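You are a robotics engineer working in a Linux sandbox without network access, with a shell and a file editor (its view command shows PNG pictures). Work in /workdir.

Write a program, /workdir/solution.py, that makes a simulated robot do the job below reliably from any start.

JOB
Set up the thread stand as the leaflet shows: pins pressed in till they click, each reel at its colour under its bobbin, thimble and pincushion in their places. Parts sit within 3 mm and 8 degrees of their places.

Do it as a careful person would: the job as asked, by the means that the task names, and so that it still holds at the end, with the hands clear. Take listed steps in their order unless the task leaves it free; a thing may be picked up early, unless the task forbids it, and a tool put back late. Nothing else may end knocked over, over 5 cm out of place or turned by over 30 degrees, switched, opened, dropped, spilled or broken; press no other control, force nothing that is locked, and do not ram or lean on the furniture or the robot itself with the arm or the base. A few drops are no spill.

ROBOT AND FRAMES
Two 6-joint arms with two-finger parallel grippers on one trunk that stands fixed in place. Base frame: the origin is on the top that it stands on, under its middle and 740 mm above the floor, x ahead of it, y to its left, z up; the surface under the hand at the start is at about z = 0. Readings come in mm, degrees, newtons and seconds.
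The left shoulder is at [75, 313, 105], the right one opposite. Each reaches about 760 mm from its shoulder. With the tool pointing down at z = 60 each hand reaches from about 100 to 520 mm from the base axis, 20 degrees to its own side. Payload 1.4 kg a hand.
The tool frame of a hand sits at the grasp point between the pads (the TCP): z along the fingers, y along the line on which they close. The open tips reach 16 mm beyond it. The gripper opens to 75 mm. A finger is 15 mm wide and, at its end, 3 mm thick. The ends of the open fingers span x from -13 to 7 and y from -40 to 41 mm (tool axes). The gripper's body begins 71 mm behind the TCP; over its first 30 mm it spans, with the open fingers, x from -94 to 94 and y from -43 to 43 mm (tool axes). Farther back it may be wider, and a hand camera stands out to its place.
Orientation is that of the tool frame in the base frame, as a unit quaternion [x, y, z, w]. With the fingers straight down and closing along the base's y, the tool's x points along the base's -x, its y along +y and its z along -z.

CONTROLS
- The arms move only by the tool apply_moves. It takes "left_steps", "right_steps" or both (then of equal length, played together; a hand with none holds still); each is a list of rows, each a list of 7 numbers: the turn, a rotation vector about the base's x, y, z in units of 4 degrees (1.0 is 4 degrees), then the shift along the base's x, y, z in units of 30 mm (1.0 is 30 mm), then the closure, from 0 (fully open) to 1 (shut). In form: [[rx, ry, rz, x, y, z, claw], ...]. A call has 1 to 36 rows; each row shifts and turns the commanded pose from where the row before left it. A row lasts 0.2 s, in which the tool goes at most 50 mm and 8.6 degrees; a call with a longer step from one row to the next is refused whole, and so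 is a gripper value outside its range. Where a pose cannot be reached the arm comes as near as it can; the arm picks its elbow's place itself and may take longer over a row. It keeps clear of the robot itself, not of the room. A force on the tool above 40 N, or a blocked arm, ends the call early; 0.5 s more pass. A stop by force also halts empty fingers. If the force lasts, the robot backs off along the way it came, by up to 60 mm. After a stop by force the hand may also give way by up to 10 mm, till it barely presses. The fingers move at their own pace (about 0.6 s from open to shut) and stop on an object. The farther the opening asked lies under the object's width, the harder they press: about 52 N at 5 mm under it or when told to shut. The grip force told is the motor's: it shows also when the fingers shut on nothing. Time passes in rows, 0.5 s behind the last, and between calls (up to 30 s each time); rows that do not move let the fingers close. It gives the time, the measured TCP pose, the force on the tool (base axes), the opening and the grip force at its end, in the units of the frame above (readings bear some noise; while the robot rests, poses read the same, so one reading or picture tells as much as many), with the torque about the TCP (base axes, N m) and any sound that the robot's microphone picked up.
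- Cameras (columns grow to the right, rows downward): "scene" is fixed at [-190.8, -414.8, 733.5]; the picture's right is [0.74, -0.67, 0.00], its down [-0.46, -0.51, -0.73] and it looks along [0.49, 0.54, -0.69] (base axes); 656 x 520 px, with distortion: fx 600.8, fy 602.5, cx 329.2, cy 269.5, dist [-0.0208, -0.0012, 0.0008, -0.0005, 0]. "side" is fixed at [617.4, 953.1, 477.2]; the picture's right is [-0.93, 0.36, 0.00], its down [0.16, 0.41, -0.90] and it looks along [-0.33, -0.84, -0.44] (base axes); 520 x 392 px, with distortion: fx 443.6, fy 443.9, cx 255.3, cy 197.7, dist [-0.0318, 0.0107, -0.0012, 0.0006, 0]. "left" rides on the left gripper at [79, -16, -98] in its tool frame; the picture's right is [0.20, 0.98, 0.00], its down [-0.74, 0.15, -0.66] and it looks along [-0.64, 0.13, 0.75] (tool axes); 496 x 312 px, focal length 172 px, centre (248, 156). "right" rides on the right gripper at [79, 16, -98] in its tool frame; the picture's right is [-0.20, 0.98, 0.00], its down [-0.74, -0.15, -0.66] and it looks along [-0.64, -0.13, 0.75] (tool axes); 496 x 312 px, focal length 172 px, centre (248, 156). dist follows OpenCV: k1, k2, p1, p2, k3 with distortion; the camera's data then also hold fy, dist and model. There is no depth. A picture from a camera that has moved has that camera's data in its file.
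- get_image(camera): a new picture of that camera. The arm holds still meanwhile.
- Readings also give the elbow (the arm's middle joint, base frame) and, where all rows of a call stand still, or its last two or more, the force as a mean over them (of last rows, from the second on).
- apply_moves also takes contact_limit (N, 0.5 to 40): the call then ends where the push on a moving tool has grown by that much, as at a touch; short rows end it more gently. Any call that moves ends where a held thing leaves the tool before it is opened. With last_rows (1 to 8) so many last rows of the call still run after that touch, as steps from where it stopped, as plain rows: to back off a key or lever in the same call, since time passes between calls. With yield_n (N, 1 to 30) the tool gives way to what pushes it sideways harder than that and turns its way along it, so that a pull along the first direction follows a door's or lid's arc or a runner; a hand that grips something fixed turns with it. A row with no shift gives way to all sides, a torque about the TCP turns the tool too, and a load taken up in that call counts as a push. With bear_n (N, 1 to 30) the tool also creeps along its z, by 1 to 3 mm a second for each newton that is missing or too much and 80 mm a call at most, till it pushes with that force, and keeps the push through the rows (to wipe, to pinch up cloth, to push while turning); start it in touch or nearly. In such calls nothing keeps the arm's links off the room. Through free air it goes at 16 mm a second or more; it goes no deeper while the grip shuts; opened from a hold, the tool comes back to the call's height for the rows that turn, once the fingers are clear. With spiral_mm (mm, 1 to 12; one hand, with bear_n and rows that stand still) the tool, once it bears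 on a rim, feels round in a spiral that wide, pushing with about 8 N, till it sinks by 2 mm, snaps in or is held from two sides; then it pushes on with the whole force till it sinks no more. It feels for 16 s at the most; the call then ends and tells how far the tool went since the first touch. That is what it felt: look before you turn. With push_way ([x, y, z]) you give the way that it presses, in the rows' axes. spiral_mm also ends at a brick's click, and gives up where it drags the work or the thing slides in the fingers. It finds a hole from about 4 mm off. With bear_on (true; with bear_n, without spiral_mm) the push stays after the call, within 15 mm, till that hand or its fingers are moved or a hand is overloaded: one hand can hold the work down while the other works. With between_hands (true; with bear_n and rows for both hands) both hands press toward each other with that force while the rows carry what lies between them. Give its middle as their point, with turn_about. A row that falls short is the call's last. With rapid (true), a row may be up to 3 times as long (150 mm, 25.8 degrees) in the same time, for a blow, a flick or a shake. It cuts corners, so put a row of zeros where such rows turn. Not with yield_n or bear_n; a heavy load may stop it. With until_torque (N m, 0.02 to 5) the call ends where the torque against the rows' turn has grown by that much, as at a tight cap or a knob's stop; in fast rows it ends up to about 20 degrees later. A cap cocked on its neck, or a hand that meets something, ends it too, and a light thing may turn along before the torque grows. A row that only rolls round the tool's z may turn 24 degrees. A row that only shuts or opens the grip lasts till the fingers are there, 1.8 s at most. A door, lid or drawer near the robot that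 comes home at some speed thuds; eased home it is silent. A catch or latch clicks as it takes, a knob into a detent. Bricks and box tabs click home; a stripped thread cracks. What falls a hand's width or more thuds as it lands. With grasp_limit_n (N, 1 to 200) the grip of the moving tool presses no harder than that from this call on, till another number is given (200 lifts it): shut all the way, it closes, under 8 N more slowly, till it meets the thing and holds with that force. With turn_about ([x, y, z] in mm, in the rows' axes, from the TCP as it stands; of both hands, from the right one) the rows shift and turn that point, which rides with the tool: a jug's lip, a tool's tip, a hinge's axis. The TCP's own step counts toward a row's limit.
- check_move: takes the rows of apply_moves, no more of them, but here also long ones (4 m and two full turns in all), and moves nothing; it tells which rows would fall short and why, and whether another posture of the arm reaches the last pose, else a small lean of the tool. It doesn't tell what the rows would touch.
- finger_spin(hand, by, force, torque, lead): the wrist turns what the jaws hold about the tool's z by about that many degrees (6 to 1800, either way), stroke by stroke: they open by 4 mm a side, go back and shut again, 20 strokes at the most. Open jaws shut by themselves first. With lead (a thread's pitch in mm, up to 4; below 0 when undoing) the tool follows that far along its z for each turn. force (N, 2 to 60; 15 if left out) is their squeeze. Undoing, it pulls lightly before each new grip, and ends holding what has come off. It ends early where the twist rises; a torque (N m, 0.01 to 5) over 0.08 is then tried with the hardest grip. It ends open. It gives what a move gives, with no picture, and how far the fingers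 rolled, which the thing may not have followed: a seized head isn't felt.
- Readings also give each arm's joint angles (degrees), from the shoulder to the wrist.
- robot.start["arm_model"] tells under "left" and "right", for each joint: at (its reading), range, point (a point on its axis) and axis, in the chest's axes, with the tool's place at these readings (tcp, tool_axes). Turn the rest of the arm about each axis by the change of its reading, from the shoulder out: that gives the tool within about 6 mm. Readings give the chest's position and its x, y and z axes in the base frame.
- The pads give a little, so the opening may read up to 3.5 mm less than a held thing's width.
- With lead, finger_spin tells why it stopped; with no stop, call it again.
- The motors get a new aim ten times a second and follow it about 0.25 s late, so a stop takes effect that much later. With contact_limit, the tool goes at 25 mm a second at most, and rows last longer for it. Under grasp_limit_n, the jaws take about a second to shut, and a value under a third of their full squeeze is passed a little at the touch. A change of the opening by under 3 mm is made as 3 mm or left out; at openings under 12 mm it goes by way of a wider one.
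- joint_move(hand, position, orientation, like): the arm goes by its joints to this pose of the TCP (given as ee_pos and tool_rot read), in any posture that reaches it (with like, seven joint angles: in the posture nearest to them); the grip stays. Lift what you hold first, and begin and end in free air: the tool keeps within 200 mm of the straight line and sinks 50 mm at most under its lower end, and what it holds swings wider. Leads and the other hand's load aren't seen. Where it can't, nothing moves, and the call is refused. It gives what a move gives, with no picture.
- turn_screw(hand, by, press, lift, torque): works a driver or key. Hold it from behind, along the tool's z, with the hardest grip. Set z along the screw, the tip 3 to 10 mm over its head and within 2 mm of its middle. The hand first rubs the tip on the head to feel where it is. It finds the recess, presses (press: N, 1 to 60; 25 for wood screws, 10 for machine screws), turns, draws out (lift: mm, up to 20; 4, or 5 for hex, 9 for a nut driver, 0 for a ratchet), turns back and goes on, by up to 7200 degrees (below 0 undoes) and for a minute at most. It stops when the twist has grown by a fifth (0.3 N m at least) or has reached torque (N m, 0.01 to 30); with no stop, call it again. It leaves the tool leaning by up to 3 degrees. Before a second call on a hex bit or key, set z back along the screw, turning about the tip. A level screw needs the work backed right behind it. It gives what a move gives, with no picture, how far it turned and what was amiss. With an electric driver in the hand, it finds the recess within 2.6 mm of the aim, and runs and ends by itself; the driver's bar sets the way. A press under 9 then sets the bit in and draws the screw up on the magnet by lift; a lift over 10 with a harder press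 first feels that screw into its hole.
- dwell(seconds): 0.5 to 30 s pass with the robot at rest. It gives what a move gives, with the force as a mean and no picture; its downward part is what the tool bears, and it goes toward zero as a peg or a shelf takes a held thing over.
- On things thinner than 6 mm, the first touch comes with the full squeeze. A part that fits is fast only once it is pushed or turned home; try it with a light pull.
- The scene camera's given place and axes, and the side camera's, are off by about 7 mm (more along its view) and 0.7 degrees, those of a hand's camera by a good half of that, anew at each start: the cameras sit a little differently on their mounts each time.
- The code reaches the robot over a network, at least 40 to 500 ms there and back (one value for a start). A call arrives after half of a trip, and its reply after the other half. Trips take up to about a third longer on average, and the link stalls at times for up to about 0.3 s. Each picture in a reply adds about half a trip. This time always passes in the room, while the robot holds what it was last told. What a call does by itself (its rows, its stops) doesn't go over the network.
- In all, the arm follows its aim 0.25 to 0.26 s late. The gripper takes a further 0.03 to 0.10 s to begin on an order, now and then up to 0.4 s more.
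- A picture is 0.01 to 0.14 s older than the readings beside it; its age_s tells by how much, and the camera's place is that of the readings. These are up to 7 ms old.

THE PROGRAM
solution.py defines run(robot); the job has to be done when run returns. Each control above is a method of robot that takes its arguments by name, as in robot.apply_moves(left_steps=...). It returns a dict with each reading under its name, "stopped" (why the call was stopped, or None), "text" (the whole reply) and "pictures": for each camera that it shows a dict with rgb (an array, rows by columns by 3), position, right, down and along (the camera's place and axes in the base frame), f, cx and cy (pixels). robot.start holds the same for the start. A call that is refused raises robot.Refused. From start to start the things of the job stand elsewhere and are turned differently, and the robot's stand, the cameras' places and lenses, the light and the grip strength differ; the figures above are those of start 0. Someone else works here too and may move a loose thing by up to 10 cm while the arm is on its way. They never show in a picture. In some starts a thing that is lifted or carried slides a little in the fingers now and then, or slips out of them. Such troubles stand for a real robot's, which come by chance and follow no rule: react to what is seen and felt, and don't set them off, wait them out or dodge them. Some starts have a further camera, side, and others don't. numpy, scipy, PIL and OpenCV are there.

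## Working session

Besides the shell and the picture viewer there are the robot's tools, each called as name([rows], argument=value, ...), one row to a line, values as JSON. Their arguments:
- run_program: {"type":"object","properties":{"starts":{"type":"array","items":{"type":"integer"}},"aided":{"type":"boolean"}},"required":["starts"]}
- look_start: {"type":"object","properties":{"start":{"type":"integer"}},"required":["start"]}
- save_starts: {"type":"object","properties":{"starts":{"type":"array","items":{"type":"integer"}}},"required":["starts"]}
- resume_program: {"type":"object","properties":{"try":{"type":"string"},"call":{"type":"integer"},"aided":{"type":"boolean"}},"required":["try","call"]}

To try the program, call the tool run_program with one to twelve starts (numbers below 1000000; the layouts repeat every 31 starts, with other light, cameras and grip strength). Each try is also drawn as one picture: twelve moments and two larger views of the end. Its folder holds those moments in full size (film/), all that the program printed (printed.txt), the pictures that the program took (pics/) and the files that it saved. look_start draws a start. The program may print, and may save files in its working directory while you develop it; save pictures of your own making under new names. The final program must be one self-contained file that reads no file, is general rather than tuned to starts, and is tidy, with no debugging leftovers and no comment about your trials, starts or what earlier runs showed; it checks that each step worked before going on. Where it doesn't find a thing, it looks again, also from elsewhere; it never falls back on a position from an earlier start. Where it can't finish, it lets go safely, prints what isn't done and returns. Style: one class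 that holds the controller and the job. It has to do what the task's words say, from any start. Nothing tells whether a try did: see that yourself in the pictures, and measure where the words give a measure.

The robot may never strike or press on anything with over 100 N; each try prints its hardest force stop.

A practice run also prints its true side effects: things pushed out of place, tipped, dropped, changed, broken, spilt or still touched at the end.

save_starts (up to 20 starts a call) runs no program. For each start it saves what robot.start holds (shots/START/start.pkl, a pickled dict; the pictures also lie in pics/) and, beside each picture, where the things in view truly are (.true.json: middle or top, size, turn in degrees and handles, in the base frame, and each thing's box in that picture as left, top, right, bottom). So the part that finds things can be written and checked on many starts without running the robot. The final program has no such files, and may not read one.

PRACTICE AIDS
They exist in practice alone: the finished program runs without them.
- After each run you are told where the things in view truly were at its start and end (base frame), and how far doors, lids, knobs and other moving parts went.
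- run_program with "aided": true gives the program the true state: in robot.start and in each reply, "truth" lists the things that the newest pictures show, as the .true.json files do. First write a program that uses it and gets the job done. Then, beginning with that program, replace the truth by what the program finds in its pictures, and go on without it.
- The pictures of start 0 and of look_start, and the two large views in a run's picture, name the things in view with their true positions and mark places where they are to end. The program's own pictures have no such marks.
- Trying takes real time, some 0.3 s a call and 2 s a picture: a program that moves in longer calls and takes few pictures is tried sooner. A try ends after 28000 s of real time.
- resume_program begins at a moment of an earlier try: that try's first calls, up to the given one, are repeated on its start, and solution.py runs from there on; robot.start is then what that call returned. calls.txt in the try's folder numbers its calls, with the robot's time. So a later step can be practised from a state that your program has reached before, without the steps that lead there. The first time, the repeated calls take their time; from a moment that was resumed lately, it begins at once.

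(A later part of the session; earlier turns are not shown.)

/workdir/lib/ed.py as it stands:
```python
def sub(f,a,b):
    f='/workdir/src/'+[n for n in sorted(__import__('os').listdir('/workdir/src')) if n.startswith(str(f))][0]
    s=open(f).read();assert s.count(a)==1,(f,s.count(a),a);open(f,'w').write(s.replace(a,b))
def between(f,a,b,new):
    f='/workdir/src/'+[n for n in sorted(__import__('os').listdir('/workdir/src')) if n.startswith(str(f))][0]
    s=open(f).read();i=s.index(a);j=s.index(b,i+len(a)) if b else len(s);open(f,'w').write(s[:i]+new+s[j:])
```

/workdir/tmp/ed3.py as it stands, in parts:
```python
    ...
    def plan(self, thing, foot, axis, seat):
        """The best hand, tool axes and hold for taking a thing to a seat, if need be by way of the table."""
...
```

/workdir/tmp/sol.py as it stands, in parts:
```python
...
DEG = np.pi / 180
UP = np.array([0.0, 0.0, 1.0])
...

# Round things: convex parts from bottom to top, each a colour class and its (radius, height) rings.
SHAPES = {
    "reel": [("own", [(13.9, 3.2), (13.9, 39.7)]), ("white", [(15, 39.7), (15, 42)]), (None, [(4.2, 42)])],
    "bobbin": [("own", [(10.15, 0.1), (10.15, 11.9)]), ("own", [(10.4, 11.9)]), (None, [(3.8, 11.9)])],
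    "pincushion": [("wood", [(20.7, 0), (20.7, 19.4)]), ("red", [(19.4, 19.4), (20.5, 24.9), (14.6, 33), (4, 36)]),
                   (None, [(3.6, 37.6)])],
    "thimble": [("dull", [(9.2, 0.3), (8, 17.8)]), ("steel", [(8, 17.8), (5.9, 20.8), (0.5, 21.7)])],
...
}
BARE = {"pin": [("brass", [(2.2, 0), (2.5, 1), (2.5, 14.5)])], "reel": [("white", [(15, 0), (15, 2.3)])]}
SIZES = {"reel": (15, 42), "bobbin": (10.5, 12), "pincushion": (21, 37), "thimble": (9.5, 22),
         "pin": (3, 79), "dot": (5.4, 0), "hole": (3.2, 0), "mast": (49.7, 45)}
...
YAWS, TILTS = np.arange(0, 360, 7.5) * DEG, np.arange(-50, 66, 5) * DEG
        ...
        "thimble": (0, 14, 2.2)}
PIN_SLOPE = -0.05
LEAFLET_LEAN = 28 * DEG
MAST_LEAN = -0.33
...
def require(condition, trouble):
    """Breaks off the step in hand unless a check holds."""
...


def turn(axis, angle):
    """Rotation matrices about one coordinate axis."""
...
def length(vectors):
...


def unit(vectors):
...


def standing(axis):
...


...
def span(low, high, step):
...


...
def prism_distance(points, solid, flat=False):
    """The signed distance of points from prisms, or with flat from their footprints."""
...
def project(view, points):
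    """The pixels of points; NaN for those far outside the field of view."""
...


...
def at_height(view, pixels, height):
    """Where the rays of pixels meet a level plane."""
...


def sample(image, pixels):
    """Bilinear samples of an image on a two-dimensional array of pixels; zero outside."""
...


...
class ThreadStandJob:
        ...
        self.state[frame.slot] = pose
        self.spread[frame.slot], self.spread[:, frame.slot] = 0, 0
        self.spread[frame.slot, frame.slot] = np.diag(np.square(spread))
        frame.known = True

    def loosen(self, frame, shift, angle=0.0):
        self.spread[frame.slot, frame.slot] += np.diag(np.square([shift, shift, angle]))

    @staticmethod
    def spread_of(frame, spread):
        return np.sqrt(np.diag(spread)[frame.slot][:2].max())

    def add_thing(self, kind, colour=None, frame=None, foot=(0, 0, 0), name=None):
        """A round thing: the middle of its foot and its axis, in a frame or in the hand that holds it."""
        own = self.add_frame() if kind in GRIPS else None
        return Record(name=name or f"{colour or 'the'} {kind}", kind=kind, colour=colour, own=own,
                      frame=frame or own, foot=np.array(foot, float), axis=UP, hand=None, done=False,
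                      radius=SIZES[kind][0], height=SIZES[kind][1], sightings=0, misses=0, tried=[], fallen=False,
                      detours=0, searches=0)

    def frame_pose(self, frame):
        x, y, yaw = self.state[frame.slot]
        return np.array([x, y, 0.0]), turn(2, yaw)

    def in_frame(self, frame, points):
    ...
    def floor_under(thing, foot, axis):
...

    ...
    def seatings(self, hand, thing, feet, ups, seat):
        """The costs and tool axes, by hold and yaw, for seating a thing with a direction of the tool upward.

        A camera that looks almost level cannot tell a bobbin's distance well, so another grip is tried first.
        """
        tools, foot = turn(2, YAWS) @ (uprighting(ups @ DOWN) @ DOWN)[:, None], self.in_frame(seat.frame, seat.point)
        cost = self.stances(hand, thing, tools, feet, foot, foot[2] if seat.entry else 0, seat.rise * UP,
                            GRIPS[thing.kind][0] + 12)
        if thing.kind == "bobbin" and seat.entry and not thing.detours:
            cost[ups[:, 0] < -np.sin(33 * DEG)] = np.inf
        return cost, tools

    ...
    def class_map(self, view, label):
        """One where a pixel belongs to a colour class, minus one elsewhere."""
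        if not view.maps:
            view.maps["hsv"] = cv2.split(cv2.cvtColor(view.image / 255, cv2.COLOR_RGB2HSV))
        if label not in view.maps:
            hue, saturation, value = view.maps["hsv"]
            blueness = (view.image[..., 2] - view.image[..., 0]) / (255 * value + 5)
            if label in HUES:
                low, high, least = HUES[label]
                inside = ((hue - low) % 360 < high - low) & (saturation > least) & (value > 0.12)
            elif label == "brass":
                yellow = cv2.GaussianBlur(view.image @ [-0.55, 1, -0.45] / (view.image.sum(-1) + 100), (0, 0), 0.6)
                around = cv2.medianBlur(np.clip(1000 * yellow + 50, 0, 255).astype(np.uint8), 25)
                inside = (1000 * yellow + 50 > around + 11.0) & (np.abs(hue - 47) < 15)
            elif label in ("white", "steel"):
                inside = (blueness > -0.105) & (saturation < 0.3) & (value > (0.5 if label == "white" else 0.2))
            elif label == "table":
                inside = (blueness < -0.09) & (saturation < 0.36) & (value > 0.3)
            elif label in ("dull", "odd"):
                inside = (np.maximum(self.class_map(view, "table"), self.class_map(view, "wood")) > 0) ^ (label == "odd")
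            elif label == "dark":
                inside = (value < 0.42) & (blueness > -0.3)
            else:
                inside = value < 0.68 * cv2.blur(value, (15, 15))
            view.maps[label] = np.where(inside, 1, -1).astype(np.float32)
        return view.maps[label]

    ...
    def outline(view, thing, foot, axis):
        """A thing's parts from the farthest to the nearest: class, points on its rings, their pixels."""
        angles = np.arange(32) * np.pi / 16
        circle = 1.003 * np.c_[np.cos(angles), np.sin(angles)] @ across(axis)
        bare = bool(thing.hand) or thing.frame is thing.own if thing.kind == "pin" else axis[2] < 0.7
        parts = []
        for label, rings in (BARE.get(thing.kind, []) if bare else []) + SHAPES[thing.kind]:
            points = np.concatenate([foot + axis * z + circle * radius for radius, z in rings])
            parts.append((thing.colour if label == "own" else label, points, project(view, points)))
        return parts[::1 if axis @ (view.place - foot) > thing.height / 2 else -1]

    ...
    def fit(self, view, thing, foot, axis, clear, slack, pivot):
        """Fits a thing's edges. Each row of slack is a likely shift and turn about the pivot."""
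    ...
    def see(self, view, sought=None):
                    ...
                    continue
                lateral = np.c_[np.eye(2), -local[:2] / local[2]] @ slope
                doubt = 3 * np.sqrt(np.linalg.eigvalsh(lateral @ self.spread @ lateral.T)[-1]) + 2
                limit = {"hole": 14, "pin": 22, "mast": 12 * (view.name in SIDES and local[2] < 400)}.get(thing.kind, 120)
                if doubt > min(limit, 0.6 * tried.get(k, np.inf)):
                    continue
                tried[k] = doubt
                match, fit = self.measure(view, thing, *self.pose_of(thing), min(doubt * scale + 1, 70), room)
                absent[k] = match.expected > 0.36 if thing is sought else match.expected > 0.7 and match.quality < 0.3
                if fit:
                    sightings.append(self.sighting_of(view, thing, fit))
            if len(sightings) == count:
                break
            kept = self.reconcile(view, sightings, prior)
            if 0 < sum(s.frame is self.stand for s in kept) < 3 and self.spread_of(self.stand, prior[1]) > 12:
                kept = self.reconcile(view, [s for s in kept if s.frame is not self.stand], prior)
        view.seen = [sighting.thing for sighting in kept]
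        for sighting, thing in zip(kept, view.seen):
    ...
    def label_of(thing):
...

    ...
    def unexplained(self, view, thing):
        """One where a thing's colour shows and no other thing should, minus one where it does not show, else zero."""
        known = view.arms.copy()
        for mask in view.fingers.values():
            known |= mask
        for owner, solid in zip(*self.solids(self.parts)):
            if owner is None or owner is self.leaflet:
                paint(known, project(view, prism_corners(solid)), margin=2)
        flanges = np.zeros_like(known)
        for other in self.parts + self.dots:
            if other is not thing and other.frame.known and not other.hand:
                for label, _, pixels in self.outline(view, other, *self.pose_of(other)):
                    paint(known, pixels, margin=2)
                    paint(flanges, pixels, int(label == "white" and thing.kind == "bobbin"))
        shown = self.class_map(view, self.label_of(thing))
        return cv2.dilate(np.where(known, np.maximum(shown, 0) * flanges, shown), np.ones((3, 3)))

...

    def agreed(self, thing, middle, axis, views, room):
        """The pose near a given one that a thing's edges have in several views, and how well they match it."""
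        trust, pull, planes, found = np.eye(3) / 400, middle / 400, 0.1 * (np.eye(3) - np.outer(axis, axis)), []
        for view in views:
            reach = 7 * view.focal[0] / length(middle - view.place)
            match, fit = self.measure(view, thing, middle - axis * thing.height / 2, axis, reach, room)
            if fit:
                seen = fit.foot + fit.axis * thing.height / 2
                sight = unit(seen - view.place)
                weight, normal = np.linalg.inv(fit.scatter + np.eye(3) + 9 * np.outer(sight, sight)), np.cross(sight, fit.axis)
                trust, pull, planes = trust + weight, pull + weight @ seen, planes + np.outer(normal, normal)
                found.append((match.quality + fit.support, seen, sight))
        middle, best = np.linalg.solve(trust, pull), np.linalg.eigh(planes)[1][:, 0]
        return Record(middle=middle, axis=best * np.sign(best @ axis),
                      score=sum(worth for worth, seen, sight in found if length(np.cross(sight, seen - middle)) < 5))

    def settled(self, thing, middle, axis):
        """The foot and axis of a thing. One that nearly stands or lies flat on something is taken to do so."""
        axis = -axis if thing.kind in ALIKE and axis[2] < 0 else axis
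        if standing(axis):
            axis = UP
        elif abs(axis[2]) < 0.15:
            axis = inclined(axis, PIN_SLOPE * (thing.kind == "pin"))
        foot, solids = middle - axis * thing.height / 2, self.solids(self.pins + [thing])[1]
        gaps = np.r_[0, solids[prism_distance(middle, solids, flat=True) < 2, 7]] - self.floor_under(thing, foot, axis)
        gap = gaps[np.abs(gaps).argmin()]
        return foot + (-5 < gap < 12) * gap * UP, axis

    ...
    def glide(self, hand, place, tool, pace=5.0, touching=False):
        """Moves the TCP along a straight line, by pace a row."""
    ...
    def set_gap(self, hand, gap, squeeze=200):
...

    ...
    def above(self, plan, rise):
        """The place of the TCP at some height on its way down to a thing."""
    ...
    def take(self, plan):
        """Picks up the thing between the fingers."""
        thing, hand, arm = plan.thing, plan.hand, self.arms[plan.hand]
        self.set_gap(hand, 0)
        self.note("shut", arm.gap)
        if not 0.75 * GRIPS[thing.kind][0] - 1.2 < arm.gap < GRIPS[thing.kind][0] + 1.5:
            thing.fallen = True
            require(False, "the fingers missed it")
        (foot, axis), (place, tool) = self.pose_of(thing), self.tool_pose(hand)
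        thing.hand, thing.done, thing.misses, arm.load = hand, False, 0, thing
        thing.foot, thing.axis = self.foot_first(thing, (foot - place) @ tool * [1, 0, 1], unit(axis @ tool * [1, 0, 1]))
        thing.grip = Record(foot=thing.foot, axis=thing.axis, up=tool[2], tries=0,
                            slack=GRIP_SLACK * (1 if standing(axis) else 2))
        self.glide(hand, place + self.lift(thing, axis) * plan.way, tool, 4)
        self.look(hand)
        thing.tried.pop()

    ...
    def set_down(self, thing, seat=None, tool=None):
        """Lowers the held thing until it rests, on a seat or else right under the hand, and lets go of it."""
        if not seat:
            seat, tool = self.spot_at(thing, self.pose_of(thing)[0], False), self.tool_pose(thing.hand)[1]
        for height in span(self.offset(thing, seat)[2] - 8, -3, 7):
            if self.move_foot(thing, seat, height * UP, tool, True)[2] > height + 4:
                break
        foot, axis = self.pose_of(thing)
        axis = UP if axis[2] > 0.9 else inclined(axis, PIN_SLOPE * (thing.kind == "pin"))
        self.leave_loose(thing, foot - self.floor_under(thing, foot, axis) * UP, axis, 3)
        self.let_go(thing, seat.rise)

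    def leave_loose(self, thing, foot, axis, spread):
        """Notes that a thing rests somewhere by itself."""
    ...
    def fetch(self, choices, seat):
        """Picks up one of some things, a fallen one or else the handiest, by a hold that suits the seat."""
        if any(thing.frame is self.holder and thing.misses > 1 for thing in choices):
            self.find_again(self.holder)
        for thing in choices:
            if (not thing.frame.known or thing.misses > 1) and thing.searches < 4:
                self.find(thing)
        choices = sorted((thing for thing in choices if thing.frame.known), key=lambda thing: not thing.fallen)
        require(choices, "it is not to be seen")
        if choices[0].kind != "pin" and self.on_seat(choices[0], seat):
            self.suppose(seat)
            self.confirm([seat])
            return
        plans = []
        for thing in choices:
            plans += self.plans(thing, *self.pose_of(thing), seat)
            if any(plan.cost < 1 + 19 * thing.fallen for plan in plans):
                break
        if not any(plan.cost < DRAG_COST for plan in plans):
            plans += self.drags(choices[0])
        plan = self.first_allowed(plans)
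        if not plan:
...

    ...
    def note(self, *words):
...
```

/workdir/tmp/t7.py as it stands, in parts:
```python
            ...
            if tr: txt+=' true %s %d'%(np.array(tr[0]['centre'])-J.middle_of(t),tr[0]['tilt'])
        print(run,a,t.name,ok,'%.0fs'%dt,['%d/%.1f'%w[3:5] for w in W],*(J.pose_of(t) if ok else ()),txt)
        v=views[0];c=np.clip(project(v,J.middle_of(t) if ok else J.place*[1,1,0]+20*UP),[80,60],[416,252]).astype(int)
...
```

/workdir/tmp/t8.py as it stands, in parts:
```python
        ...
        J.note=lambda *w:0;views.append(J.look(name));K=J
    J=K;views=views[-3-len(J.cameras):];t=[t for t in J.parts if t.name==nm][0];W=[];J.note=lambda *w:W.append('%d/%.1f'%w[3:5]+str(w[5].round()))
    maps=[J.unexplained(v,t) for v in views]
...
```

View /workdir/tmp/a.png

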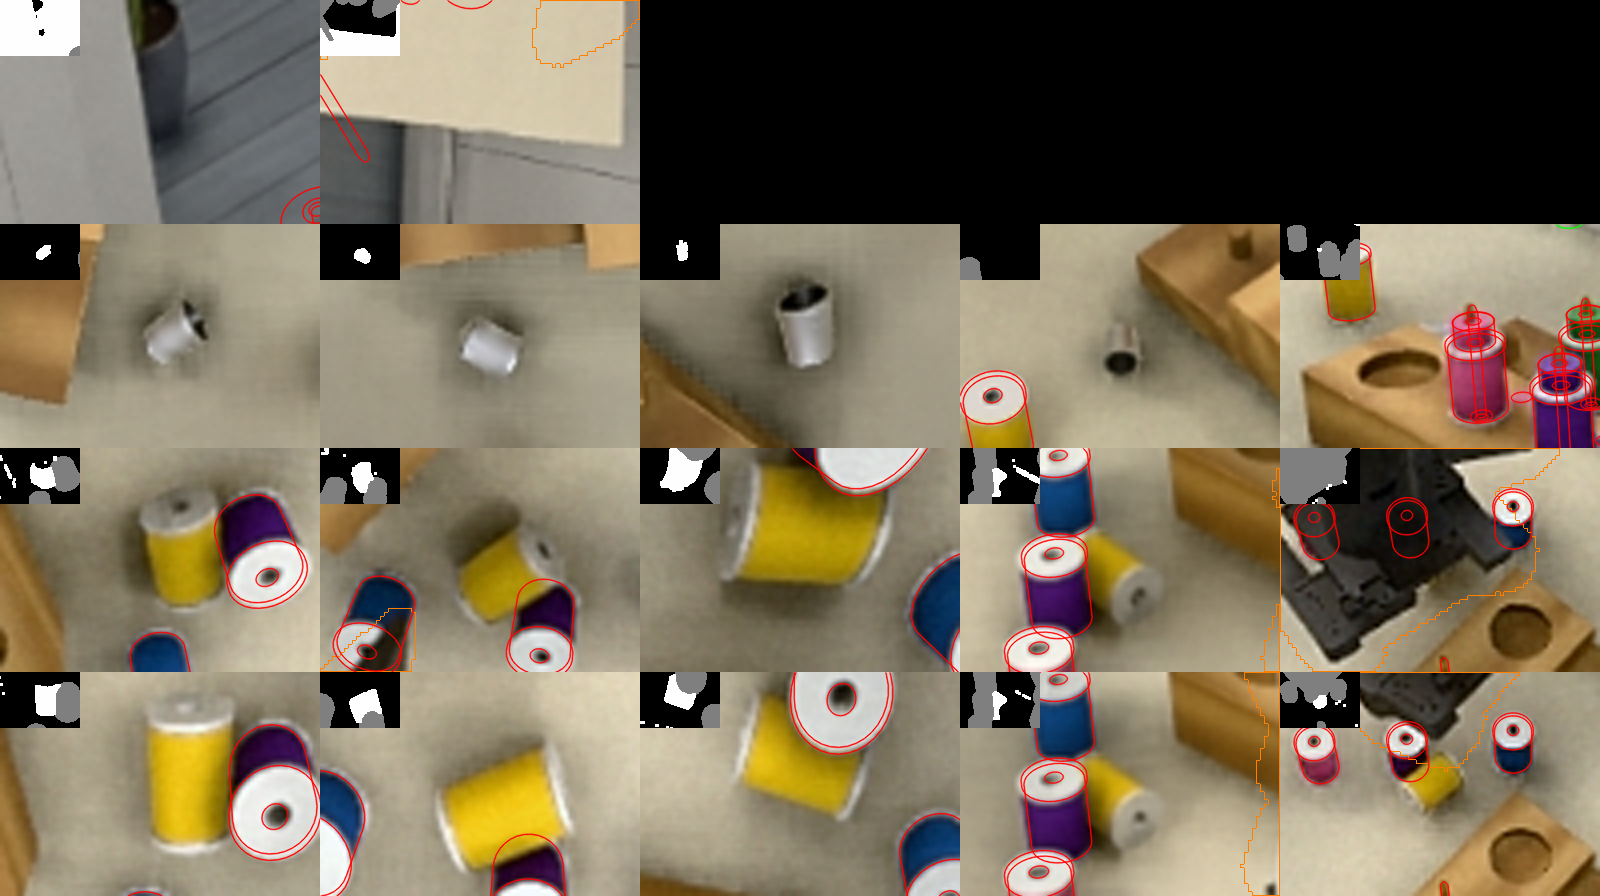

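```bash
cd /workdir && PYTHONPATH=lib python - <<'E'
from ed import *
# outlines of lying things
between(3,'''        bare = bool(thing.hand) or thing.frame''','''        return parts[::1 if axis @''','''        bare = bool(thing.hand) or thing.frame is thing.own if thing.kind == "pin" else axis[2] < 0.7
        labels, parts = {"own": thing.colour, **(TOPPLED if axis[2] < 0.7 else {})}, []
        for label, rings in (BARE.get(thing.kind, []) if bare else []) + SHAPES[thing.kind]:
            points = np.concatenate([foot + axis * z + circle * radius for radius, z in rings])
            parts.append((labels.get(label, label), points, project(view, points)))
''')
sub(0,'''SIZES = {"reel"''','''TOPPLED = {"white": None, "dull": "odd", "steel": "odd"}
SIZES = {"reel"''')
sub(0,'''# Round things: convex parts from bottom to top, each a colour class and its (radius, height) rings.
''','''# Round things: convex parts from bottom to top, each a colour class and its (radius, height) rings. Some parts show
# only when a thing is not in its usual position, and some look different when it has toppled.
''')
sub(3,'''match.expected > 0.36 if thing is sought else match.expected > 0.7 and match.quality < 0.3
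''','''(match.expected > 0.36 if thing is sought and standing(thing.axis)
                             else match.expected > 0.7 and match.quality < 0.3)
''')
between(3,'''        shown = self.class_map(view, self.label_of(thing))
        return cv2.dilate''','''    def agreed(self''','''        shown = -np.ones(known.shape, np.float32)
        for label in [self.label_of(thing)] + ["odd"] * (thing.kind == "thimble"):
            _, blobs, stats, _ = cv2.connectedComponentsWithStats((self.class_map(view, label) > 0).astype(np.uint8))
            shown = np.maximum(shown, np.r_[-1, stats[1:, 4] < 250 * thing.radius + 1000][blobs], dtype=np.float32)
        return cv2.dilate(np.where(known, np.maximum(shown, 0) * flanges, shown), np.ones((3, 3)))

    def track_down(self, thing, views):
        """Looks for a fallen thing, however it lies, where several views agree on its colour and shape."""
        def votes(points):
            sharpness = [view.focal[0] * thing.radius / length(points - view.place) for view in views]
            return np.array([sample(image, project(view, points)) * np.clip(pixels / 2 - 0.3, 0, 1)
                             for view, image, pixels in zip(views, maps, sharpness)])

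        room, maps = self.solids([thing]), [self.unexplained(view, thing) for view in views]
        patches = [self.random.permutation(np.argwhere(image > 0))[:3000 // len(views), ::-1] for image in maps]
        points = np.concatenate([at_height(view, pixels, span(2, 110, 2)[:, None])
                                 for view, pixels in zip(views, patches) if len(pixels)] or [np.zeros((1, 1, 3))], 1)
        cast = votes(points)
        scores = np.maximum(cast, 0.6 * cast).sum(0)
        points, scores, best = points[scores > 1.5], scores[scores > 1.5], Record(score=0)
        scores[prism_distance(points[:, None], room[1]).min(1) < -10 * (thing.kind == "thimble")] = 0
        for _ in range(8):
            if not scores.any() or best.score > 4.5:
                break
            near = (length(points - points[scores.argmax()]) < 2 * thing.radius) & (scores > 0.75 * scores.max())
            seed = points[near].mean(0)
            scores[length(points - seed) < 2 * thing.radius + 10] = 0
            middle, axis, shown = self.resting(thing, seed, votes, room[1])
            order = np.argsort(-shown / length(middle - np.array([view.place for view in views])))
            witnesses = [views[k] for k in order[:4] if shown[k] > 0]
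            poses = [self.agreed(thing, middle, way, witnesses, room) for way in (axis, -axis, UP)]
            pose = max(poses, key=lambda pose: pose.score)
            pose = self.agreed(thing, pose.middle, pose.axis, witnesses, room)
            self.note("track", thing.name, middle, len(witnesses), pose.score, pose.middle, pose.axis)
            best = max(best, pose, key=lambda pose: pose.score)
        if best.score > 2.3:
            self.leave_loose(thing, *self.settled(thing, best.middle, best.axis), 3)
        return best.score > 2.3

    def resting(self, thing, seed, votes, solids):
        """The middle and axis near a seed with which a thing rests on something and gets most votes, and these."""
        solids, axes = solids[prism_distance(seed, solids) < 90], unit(self.random.normal(size=(1500, 3)) * [1, 1, 0.6])
        heights, sides = np.linspace(-0.47, 0.47, 40) * thing.height, self.random.normal(size=(40, 3))
        axes[:150] = UP
        middles = seed + axes * self.random.choice(heights, (len(axes), 1))
        for step in np.geomspace(4, 0.5, 14):
            middles = middles + step * self.random.normal(size=middles.shape)
            axes = unit(axes + step / max(thing.height / 2, 20) * self.random.normal(size=axes.shape))
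            lines = middles[:, None] + axes[:, None] * heights[:, None]
            gaps = np.minimum(prism_distance(lines[:, ::3, None], solids).min(-1, initial=90), lines[:, ::3, 2])
            props = gaps.reshape(len(axes), 2, -1).min(-1)
            props = np.where(np.abs(axes[:, 2:]) > 0.98, props.min(1, keepdims=True), props - thing.radius)
            shown = votes(lines + 0.03 * thing.radius * thing.radius ** 0 * 0 + RIM(thing) * unit(np.cross(axes[:, None], sides))).mean(2)
            best = np.argsort(0.08 * np.maximum(np.abs(props) - 3, 0).sum(1) - shown.sum(0))[:30].repeat(12)
            middles, axes = middles[best], axes[best]
        return middles.mean(0), unit(np.sign(axes @ axes[0]) @ axes), shown[:, best].mean(1)

'''.replace("0.03 * thing.radius * thing.radius ** 0 * 0 + RIM(thing)","(thing.radius - 2)"))
# touch-down for lying pins
sub(5,'''        thing, hand, arm = plan.thing, plan.hand, self.arms[plan.hand]
        self.set_gap(hand, 0)
''','''        thing, hand, arm = plan.thing, plan.hand, self.arms[plan.hand]
        if thing.kind == "pin" and not standing(thing.axis):
            self.glide(hand, self.above(plan, 0) - 4 * UP, plan.tool, 2, True)
        self.set_gap(hand, 0)
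''')
sub(5,'''            thing.fallen = True
            require(False, "the fingers missed it")''','''            thing.fallen, thing.misses = True, 2
            require(False, "the fingers missed it")''')
sub(5,'''        self.leave_loose(thing, foot - self.floor_under(thing, foot, axis) * UP, axis, 3)
''','''        self.leave_loose(thing, foot - self.floor_under(thing, foot, axis) * UP, axis, 3)
        thing.fallen |= thing.kind == "pin"
''')
sub(2,"foot[2] if seat.entry else 0, seat.rise","foot[2] if seat.entry else -5, seat.rise")
between(2,'''        if thing.kind == "bobbin" and seat.entry''','''        return cost, tools''','''        if seat.entry and (thing.kind == "pin" or thing.kind == "bobbin" and not thing.detours):
            cost[ups[:, 0] < -np.sin(STEEPEST[thing.kind])] = np.inf
''')
sub(2,'''        A camera that looks almost level cannot tell a bobbin's distance well, so another grip is tried first.''','''        A camera that looks almost level cannot tell a bobbin's distance well, and does not see a pin's hole.''')
sub(0,'''PIN_SLOPE = -0.05
''','''STEEPEST = {"pin": 51 * DEG, "bobbin": 33 * DEG}
PIN_SLOPE = -0.05
''')
sub(6,'''            if any(plan.cost < 1 + 19 * thing.fallen for plan in plans):''','''            if any(plan.cost < 1 or thing.fallen and len(thing.tried) < 3 for plan in plans):''')
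E
python tmp/t8.py 033_13:1729:343,288,9 033_13:1751:343,288,9 033_14:2448:350,241,14 033_14:2604:350,241,14 | cut -c1-330;  python tmp/t7.py b 031_10 031_11 031_13 031_14 031_15 031_18 2>&1 | awk '{$3=$4="";print}' | cut -c1-150
```

```text
033_13:1729:343,288,9 True [520.25 340.89   0.  ] [0. 0. 1.] 4/3.9[341. 293.  -2.] 1/0.0[341. 263.   7.] 2/0.0[332. 274.  26.] 4/5.2[520. 341.   5.]
033_13:1751:343,288,9 True [519.01 350.64   0.  ] [0. 0. 1.] 4/3.6[514. 347.  13.] 4/2.1[534. 332. -12.] 4/4.8[519. 351.  12.]
033_14:2448:350,241,14 True [352.33 251.93  20.57] [-0.65 -0.13  0.75] 4/5.4[339. 249.  36.]
033_14:2604:350,241,14 True [365.71 252.1   15.  ] [-1.   -0.05  0.  ] 4/6.9[345. 251.  16.]
031_10 130   True 1s ['4/6.6'] [ 326.22 -213. 24. ] [0. 0. 1.] plans 490 0.0
031_10 160   True 1s ['4/6.2'] [ 293.67 -249.41 30.95] [ 0.7 0.72 -0.05] plans 3 62.9
031_10 235   True 1s ['4/6.4'] [ 331.03 -146.59 54.95] [-0.87 0.49 -0.05] plans 108 5.6
031_11 136   True 1s ['4/4.7'] [378.43 133.37 6.95] [ 0.94 0.34 -0.05] plans 22 53.2
031_11 170   True 1s ['4/5.9'] [369.36 181.22 48. ] [0. 0. 1.] plans 363 0.0
031_11 238   True 1s ['4/5.9'] [387.9 200.21 49.9 ] [-0.63 -0.02 0.78] plans 28 7.4
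031_11 274   True 1s ['4/6.4'] [375.13 123.26 0. ] [0. 0. 1.] plans 333 5.4
031_13 138   True 1s ['4/5.7'] [361.43 -65.58 20. ] [0. 0. 1.] plans 528 0.0
031_13 168   True 1s ['3/5.1'] [351.92 42.19 6.95] [ 0.76 -0.64 -0.05] plans 140 15.3
031_13 237   True 1s ['3/5.5'] [358.78 -65.92 20. ] [0. 0. 1.] plans 502 1.1
031_13 281   True 4s ['4/3.1', '4/3.1', '4/4.3', '2/2.7', '4/3.1', '4/2.8', '4/3.2', '4/4.0'] [367.05 -48.62 6.95] [ 0.93 0.36 -0.05] plans 0 -1.0
031_14 143   True 1s ['3/5.0'] [349.43 -82.4 0. ] [0. 0. 1.] plans 496 0.0
031_14 175   True 1s ['1/0.0', '0/0.0', '4/6.9'] [351.27 -14.66 6.95] [ 0.97 0.23 -0.05] plans 134 36.2
031_14 283   True 3s ['2/1.4', '2/0.0', '1/0.0', '3/2.4', '4/1.6', '4/5.9'] [371.61 24.58 2.95] [ 0.21 -0.96 0.18] plans 92 9.8
031_14 313   True 1s ['4/4.8'] [362.03 47.68 24. ] [0. 0. 1.] plans 562 0.0
031_15 127   True 1s ['2/0.0', '4/5.4'] [249.9 18.01 30.95] [ 0.14 -0.99 -0.05] plans 95 6.1
031_15 157   True 1s ['4/4.8'] [ 337.45 -100.5 6.95] [ 0.87 -0.48 -0.05] plans 118 31.7
031_15 235   True 1s ['4/6.5'] [ 363.32 -190.72 6.95] [-0.89 -0.46 -0.05] plans 14 14.4
031_18 125   True 3s ['4/4.5', '4/4.4', '4/4.4', '4/4.4', '4/4.5', '1/0.0', '0/0.0', '4/4.4'] [284.86 72.87 0. ] [0. 0. 1.] plans 577 0.0
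031_18 158   True 3s ['3/2.7', '3/2.6', '3/2.7', '3/5.1'] [292.91 139.07 30.95] [ 0.96 0.29 -0.05] plans 19 49.5
031_18 238   True 1s ['4/4.6'] [348.89 67.24 6.95] [-0.98 0.18 -0.05] plans 26 18.1
031_18 273   True 1s ['3/4.5'] [283.53 224.28 49.77] [-0.44 0.4 0.81] plans 10 0.8
```

```bash
cd /workdir && PYTHONPATH=lib python - <<'E'
from ed import *
sub(3,'''                found.append((match.quality + fit.support, seen, sight))
''','''                collar = self.collar_shown(view, fit.foot, fit.axis) if thing.kind == "pin" else 0
                found.append((match.quality + fit.support + collar, seen, sight))
''')
sub(3,'''    def settled(self''','''    @staticmethod
    def collar_shown(view, foot, axis):
        """How plainly the collar stands out on both sides of a pin, which tells its foot from its tip."""
        sides = np.outer([-4.3, 4.3], unit(np.cross(axis, foot - view.place)))
        colours = sample(view.image, project(view, foot + span(6, 24, 1)[:, None] * axis + sides[:, None]))
        bumps = length(colours[:, 4:-4] - (colours[:, :-8] + colours[:, 8:]) / 2)
        return min(np.sqrt(bumps.prod(0).max()) / 40, 0.8) - 0.3

    def settled(self''')
sub(3,'''        scores[prism_distance(points[:, None], room[1]).min(1) < -10 * (thing.kind == "thimble")] = 0
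''','''        margins = [25 if owner is self.leaflet else -10 * (owner is self.stand) for owner in room[0]]
        scores[(prism_distance(points[:, None], room[1]) < margins).any(1)] = 0
''')
sub(3,'''            pose = max(poses, key=lambda pose: pose.score)
''','''            self.note("ways", *[p.score for p in poses])
            pose = max(poses, key=lambda pose: pose.score)
''')
E
sed -i "s/J.note=lambda \*w:W.append('%d\/%.1f'%w\[3:5\]+str(w\[5\].round()))/J.note=lambda *w:W.append('%d\/%.1f'%w[3:5]+str(w[5].round()) if w[0]=='track' else '(%.1f %.1f %.1f)'%w[1:])/" tmp/t8.py
sed -i "s/\['%d\/%.1f'%w\[3:5\] for w in W\]/'%.1f %.1f %.1f'%max((w[1:] for w in W if w[0]=='ways'),key=max)/" tmp/t7.py
python tmp/t8.py 033_13:1729:343,288,9 033_13:1751:343,288,9 033_14:2448:350,241,14 033_14:2604:350,241,14 | cut -c1-330;  python tmp/t7.py b 031_10 031_11 031_13 031_14 031_15 031_18 2>&1 | awk '{$3=$4=$5="";print}' | grep -v "0. 0. 1.\]" | cut -c1-150
```

```text
033_13:1729:343,288,9 True [520.25 340.89   0.  ] [0. 0. 1.] (1.0 1.0 3.9) 4/3.9[341. 293.  -2.] (0.0 0.0 0.0) 1/0.0[341. 263.   7.] (0.0 0.0 0.0) 2/0.0[332. 274.  26.] (0.0 0.0 3.2) 4/5.2[520. 341.   5.]
033_13:1751:343,288,9 True [518.25 347.32   0.  ] [0. 0. 1.] (0.0 0.0 2.2) 4/3.6[518. 347.   8.] (0.0 0.0 0.0) 4/0.0[531. 334.  11.] (0.0 0.0 0.0) 1/0.0[227. 681.  10.] (0.0 0.0 0.0) 1/0.0[152. 600.  32.] (0.0 0.0 0.0) 1/0.0[197. 568.  44.] (0.0 0.0 0.0) 1/0.0[180.  58.  14.] (0.0 0.0 0.0) 1/0.0[148. 625.  22.] (0.0 0.0 0.0) 4/0
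033_14:2448:350,241,14 True [352.33 251.93  20.57] [-0.65 -0.13  0.75] (4.2 0.0 0.0) 4/5.4[339. 249.  36.]
033_14:2604:350,241,14 True [365.71 252.1   15.  ] [-1.   -0.05  0.  ] (7.1 7.0 1.1) 4/6.9[345. 251.  16.]
031_10 160    1s 7.9 7.9 1.1 [ 348.18 -193.33 30.95] [-0.7 -0.71 -0.05] plans 28 11.4
031_10 235    3s 5.7 8.1 0.9 [ 330.58 -145.96 54.95] [-0.87 0.5 -0.05] plans 113 5.6
031_11 136    1s 3.7 5.2 1.0 [378.43 133.37 6.95] [ 0.94 0.34 -0.05] plans 22 53.2
031_11 238    1s 3.2 6.4 0.0 [388.38 199.76 49.91] [-0.64 -0.02 0.77] plans 26 7.5
031_13 168    1s 4.9 6.6 1.9 [351.92 42.19 6.95] [ 0.76 -0.64 -0.05] plans 140 15.3
031_13 281    2s 4.2 3.5 1.6 [366.55 -47.95 6.95] [ 0.93 0.37 -0.05] plans 0 -1.0
031_14 175    1s 8.7 5.5 0.0 [351.27 -14.66 6.95] [ 0.97 0.23 -0.05] plans 134 36.2
031_14 283    2s 5.0 7.8 0.0 [371.61 24.58 2.95] [ 0.21 -0.96 0.18] plans 92 9.8
031_15 127    1s 4.6 5.6 1.2 [259.24 -59.48 30.95] [-0.14 0.99 -0.05] plans 118 15.3
031_15 157    1s 3.7 5.8 2.2 [ 337.69 -102.02 6.95] [ 0.88 -0.48 -0.05] plans 121 31.7
031_15 235    1s 8.6 7.0 0.0 [ 363.42 -190.5 6.95] [-0.88 -0.47 -0.05] plans 14 14.2
031_18 158    2s 4.5 6.3 0.9 [292.91 139.07 30.95] [ 0.96 0.29 -0.05] plans 19 49.5
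031_18 238    1s 4.2 6.2 0.0 [348.63 67.26 6.95] [-0.98 0.19 -0.05] plans 22 18.9
031_18 273    1s 4.8 3.1 0.0 [282.4 222.39 49.93] [-0.45 0.46 0.77] plans 18 0.7
```

View /workdir/tmp/a.png

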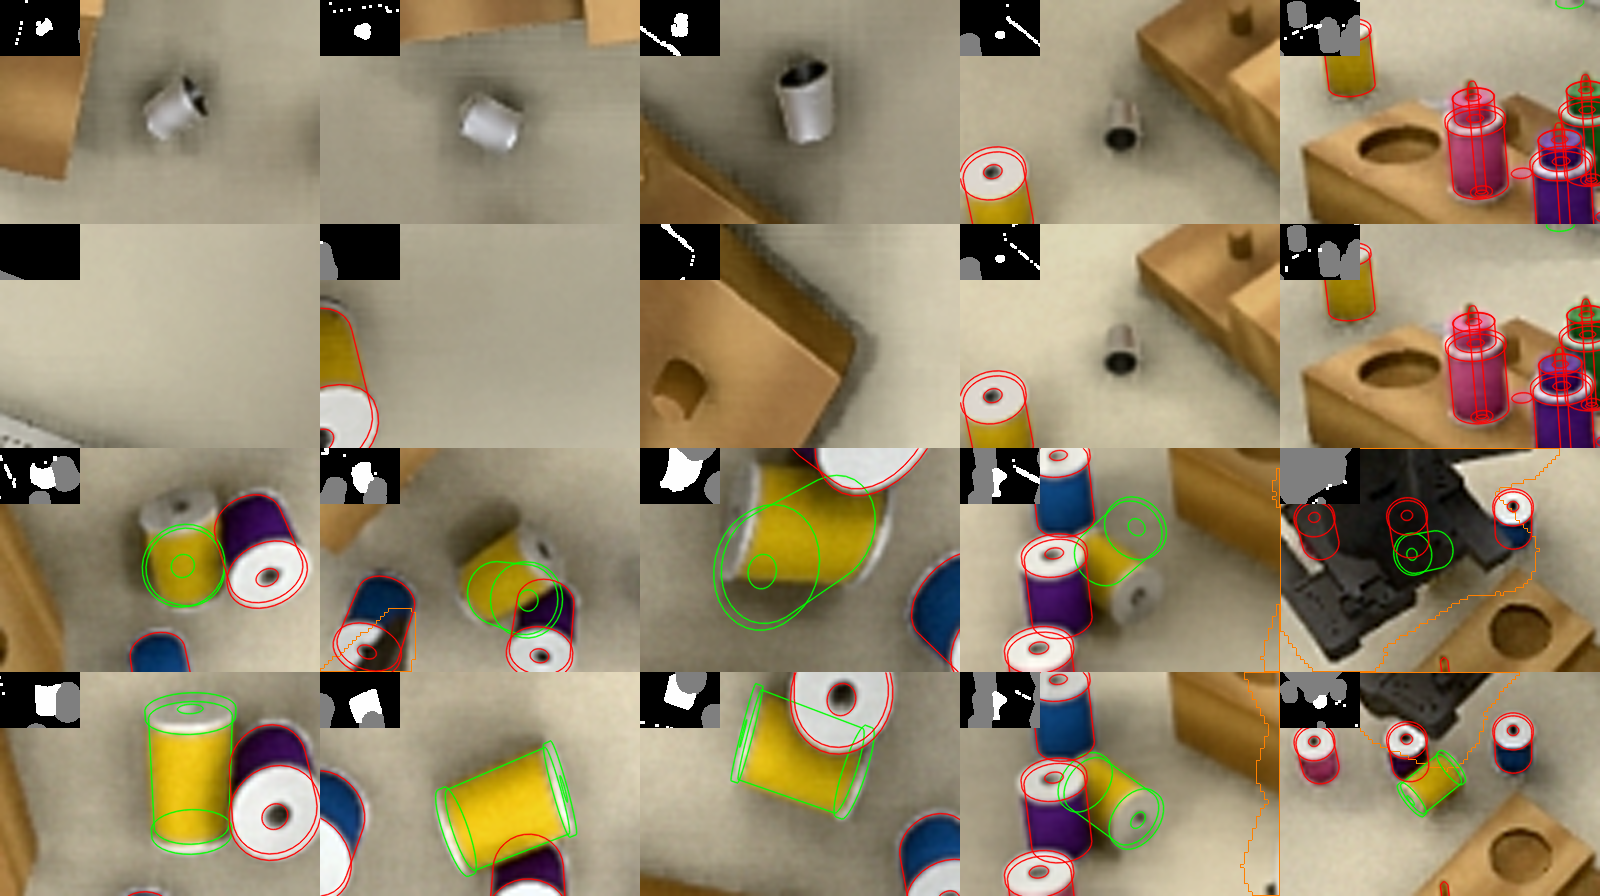

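```bash
cd /workdir && PYTHONPATH=lib python - <<'E'
from ed import *
between(3,'''        shown = -np.ones(known.shape''','''    def track_down(self''','''        shown = self.class_map(view, "glint" if thing.kind == "thimble" else self.label_of(thing))
        _, blobs, stats, _ = cv2.connectedComponentsWithStats((shown > 0).astype(np.uint8))
        shown = np.minimum(shown, stats[blobs, 4] < 250 * thing.radius + 1000)
        return cv2.dilate(np.where(known, np.maximum(shown, 0) * flanges, shown), np.ones((3, 3)))

''')
sub(3,'''            elif label == "dark":
''','''            elif label == "glint":
                spots = cv2.morphologyEx(self.class_map(view, "odd"), cv2.MORPH_OPEN, np.ones((2, 2)))
                inside = cv2.dilate(spots, np.ones((5, 5))) > 0
            elif label == "dark":
''')
sub(0,'''TOPPLED = {"white": None, "dull": "odd", "steel": "odd"}''','''TOPPLED = {"white": None, "dull": "glint", "steel": "glint"}''')
sub(0,'''"reel": [("white", [(15, 0), (15, 2.3)])]}''','''"reel": [("white", [(15, 0), (15, 2.3)])],
        "thimble": [("dark", [(7.3, 0)])]}''')
between(3,'''            middle, axis, shown = self.resting(''','''            self.note("track"''','''            poses = []
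            for leaning in (0, 1):
                middle, axis, shown = self.resting(thing, seed, votes, room[1], leaning)
                order = np.argsort(-shown / length(middle - np.array([view.place for view in views])))
                witnesses = [views[k] for k in order[:4] if shown[k] > 0]
                ways = [axis, -axis] + [UP] * leaning + [turn(2, yaw) @ axis for yaw in YAWS[::4] if not leaning]
                pose = max((self.agreed(thing, middle, way, witnesses, room) for way in ways), key=lambda p: p.score)
                poses += [self.agreed(thing, pose.middle, way, witnesses, room) for way in (pose.axis, -pose.axis)]
            self.note("ways", *[p.score for p in poses])
            pose = max(poses, key=lambda pose: pose.score)
''')
sub(3,'''                ways = [axis, -axis] + [UP] * leaning + [turn(2, yaw) @ axis for yaw in YAWS[::4] if not leaning]
''','''                ways = [axis, -axis, UP] if leaning or thing.kind == "pin" else turn(2, YAWS[::4]) @ axis
''')
sub(3,"def resting(self, thing, seed, votes, solids):","def resting(self, thing, seed, votes, solids, leaning):")
sub(3,'''            axes = unit(axes + step / max(thing.height / 2, 20) * self.random.normal(size=axes.shape))
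''','''            axes = unit((axes + step / max(thing.height / 2, 20) * self.random.normal(size=axes.shape)) * [1, 1, leaning])
''')
E
sed -i "s/'(%.1f %.1f %.1f)'/'(%.1f %.1f %.1f %.1f)'/" tmp/t8.py; sed -i "s/'%.1f %.1f %.1f'%max/'%.1f %.1f %.1f %.1f'%max/" tmp/t7.py
python tmp/t8.py 033_13:1729:343,288,9 033_13:1772:343,288,9 033_14:2448:350,241,14 033_10:1741:374,-162,46 | cut -c1-330;  python tmp/t7.py b 031_10 031_11 031_13 031_14 031_15 031_18 2>&1 | awk '{$3=$4=$5="";print}' | grep -v "0. 0. 1.\]" | cut -c1-150
```

```text
033_13:1729:343,288,9 True [351.05 285.3    9.5 ] [-0.7   0.72  0.  ] (4.6 4.3 4.4 2.7) 4/4.6[343. 293.  -1.]
033_13:1772:343,288,9 False [522.04 375.26   0.  ] [0. 0. 1.] (1.3 0.0 0.0 0.0) 3/1.3[331. 359.  11.] (1.3 0.0 0.0 0.0) 2/1.3[320. 388.  43.] (1.1 0.0 1.3 0.0) 2/1.3[324. 303.  16.] (0.0 0.0 1.3 0.0) 2/1.3[248.  81.  93.] (1.2 0.0 0.0 0.0) 3/1.2[350. 348.  -2.] (0.0 0.0 0.0 0.0) 1/0.0[230.  23.  18.] (0.0 0.0 0.0 0.0) 2/0.0[254.
033_14:2448:350,241,14 True [365.13 251.93  15.  ] [-1.   -0.06  0.  ] (6.5 6.5 3.9 0.0) 4/6.5[344. 251.  15.]
033_10:1741:374,-162,46 False [ 382.62 -174.43    0.  ] [0. 0. 1.]
031_10 160    1s 8.1 8.0 8.0 7.8 [ 293.82 -249.47 30.95] [ 0.69 0.72 -0.05] plans 2 62.9
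031_10 235    2s 8.4 5.8 2.4 2.8 [ 330.31 -146.04 54.95] [-0.87 0.49 -0.05] plans 113 5.6
031_11 136    1s 5.2 4.5 5.3 4.2 [377.36 132.3 6.95] [ 0.93 0.36 -0.05] plans 24 52.2
031_11 238    1s 1.6 1.5 6.2 3.3 [388.16 200.49 49.9 ] [-0.63 -0.02 0.77] plans 31 7.2
031_13 168    1s 6.4 4.7 6.7 4.7 [352.18 42.02 6.95] [ 0.76 -0.65 -0.05] plans 144 15.0
031_13 281    1s 5.0 4.0 3.9 2.4 [365.63 -46.94 6.95] [ 0.93 0.36 -0.05] plans 0 -1.0
031_14 175    2s 8.9 5.6 8.9 5.7 [350.8 -14.85 6.95] [ 0.97 0.23 -0.05] plans 138 36.2
031_14 283    2s 7.2 4.8 0.0 0.0 [351.41 -28.48 6.95] [ 0.94 0.34 -0.05] plans 0 -1.0
031_15 127    1s 7.8 4.8 0.0 0.0 [259.06 -59.8 30.95] [-0.12 0.99 -0.05] plans 118 15.0
031_15 157    1s 6.6 4.4 6.5 4.5 [ 338.55 -101.51 6.95] [ 0.87 -0.49 -0.05] plans 119 31.7
031_15 235    1s 8.5 6.9 8.6 7.0 [ 363.01 -190.6 6.95] [-0.88 -0.47 -0.05] plans 14 13.4
031_18 158    2s 6.4 4.6 2.3 2.3 [292.55 139.18 30.95] [ 0.96 0.29 -0.05] plans 19 49.1
031_18 238    1s 6.3 4.3 6.3 5.1 [348.94 67.14 6.95] [-0.98 0.19 -0.05] plans 27 17.9
031_18 273    2s 1.7 1.2 4.9 3.3 [282.52 222.83 49.93] [-0.45 0.46 0.77] plans 18 0.7
```

```bash
cd /workdir && wc -l src/*.py && cat mk.py && ls tmp/*.py && ls runs | tail -12
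```

```text
   335 src/0_head.py
   219 src/1_filter.py
   315 src/2_room.py
   566 src/3_vision.py
   178 src/4_motion.py
   428 src/5_job.py
   155 src/6_work.py
    38 src/dev.py
  2234 total
import sys,glob
s=''.join(open(f).read() for f in sorted(glob.glob('/workdir/src/[0-9]*.py')))
for a in sys.argv[1:]: s+=open(a).read()
compile(s,'s','exec');open('/workdir/solution.py','w').write(s)
tmp/b1.py
tmp/b10.py
tmp/b2.py
tmp/b3.py
tmp/b4.py
tmp/b5.py
tmp/b6.py
tmp/b7.py
tmp/b8.py
tmp/b9.py
tmp/ba1.py
tmp/ba2.py
tmp/ba3.py
tmp/ba4.py
tmp/base.py
tmp/boot.py
tmp/c.py
tmp/c1.py
tmp/c2.py
tmp/c3.py
tmp/col.py
tmp/d1.py
tmp/d2.py
tmp/e1.py
tmp/e2.py
tmp/e3.py
tmp/e4.py
tmp/e5.py
tmp/e6.py
tmp/e7.py
tmp/e8.py
tmp/ed1.py
tmp/ed2.py
tmp/ed3.py
tmp/ed4.py
tmp/ed5.py
tmp/ed6.py
tmp/ft.py
tmp/fz.py
tmp/g1.py
tmp/g10.py
tmp/g11.py
tmp/g12.py
tmp/g13.py
tmp/g14.py
tmp/g15.py
tmp/g16.py
tmp/g17.py
tmp/g2.py
tmp/g3.py
tmp/g4.py
tmp/g5.py
tmp/g6.py
tmp/g7.py
tmp/g8.py
tmp/g9.py
tmp/gauge.py
tmp/gauge2.py
tmp/gauge3.py
tmp/geo.py
tmp/h1.py
tmp/h2.py
tmp/h3.py
tmp/h4.py
tmp/h5.py
tmp/h6.py
tmp/h7.py
tmp/held.py
tmp/k.py
tmp/kin0.py
tmp/leaf.py
tmp/m1.py
tmp/m2.py
tmp/m3.py
tmp/map.py
tmp/mem.py
tmp/mont.py
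tmp/n.py
tmp/obs.py
tmp/p1.py
tmp/p2.py
tmp/p3.py
tmp/p4.py
tmp/s.py
tmp/sc.py
tmp/sc2.py
tmp/shape.py
tmp/sl.py
tmp/sl2.py
tmp/sol.py
tmp/st.py
tmp/sv.py
tmp/t1.py
tmp/t2.py
tmp/t3.py
tmp/t4.py
tmp/t5.py
tmp/t6.py
tmp/t7.py
tmp/t8.py
tmp/th.py
tmp/tr.py
tmp/v.py
tmp/v1.py
tmp/w.py
tmp/wall.py
tmp/x1.py
tmp/x2.py
tmp/x3.py
tmp/x4.py
tmp/x_drag.py
tmp/x_drop.py
tmp/x_drop0.py
tmp/x_guard.py
tmp/x_guard2.py
tmp/x_guard3.py
tmp/x_probe.py
tmp/x_tight.py
032_start105
032_start109
032_start110
032_start111
032_start112
032_start98
033_start10
033_start11
033_start13
033_start14
033_start15
033_start18
```

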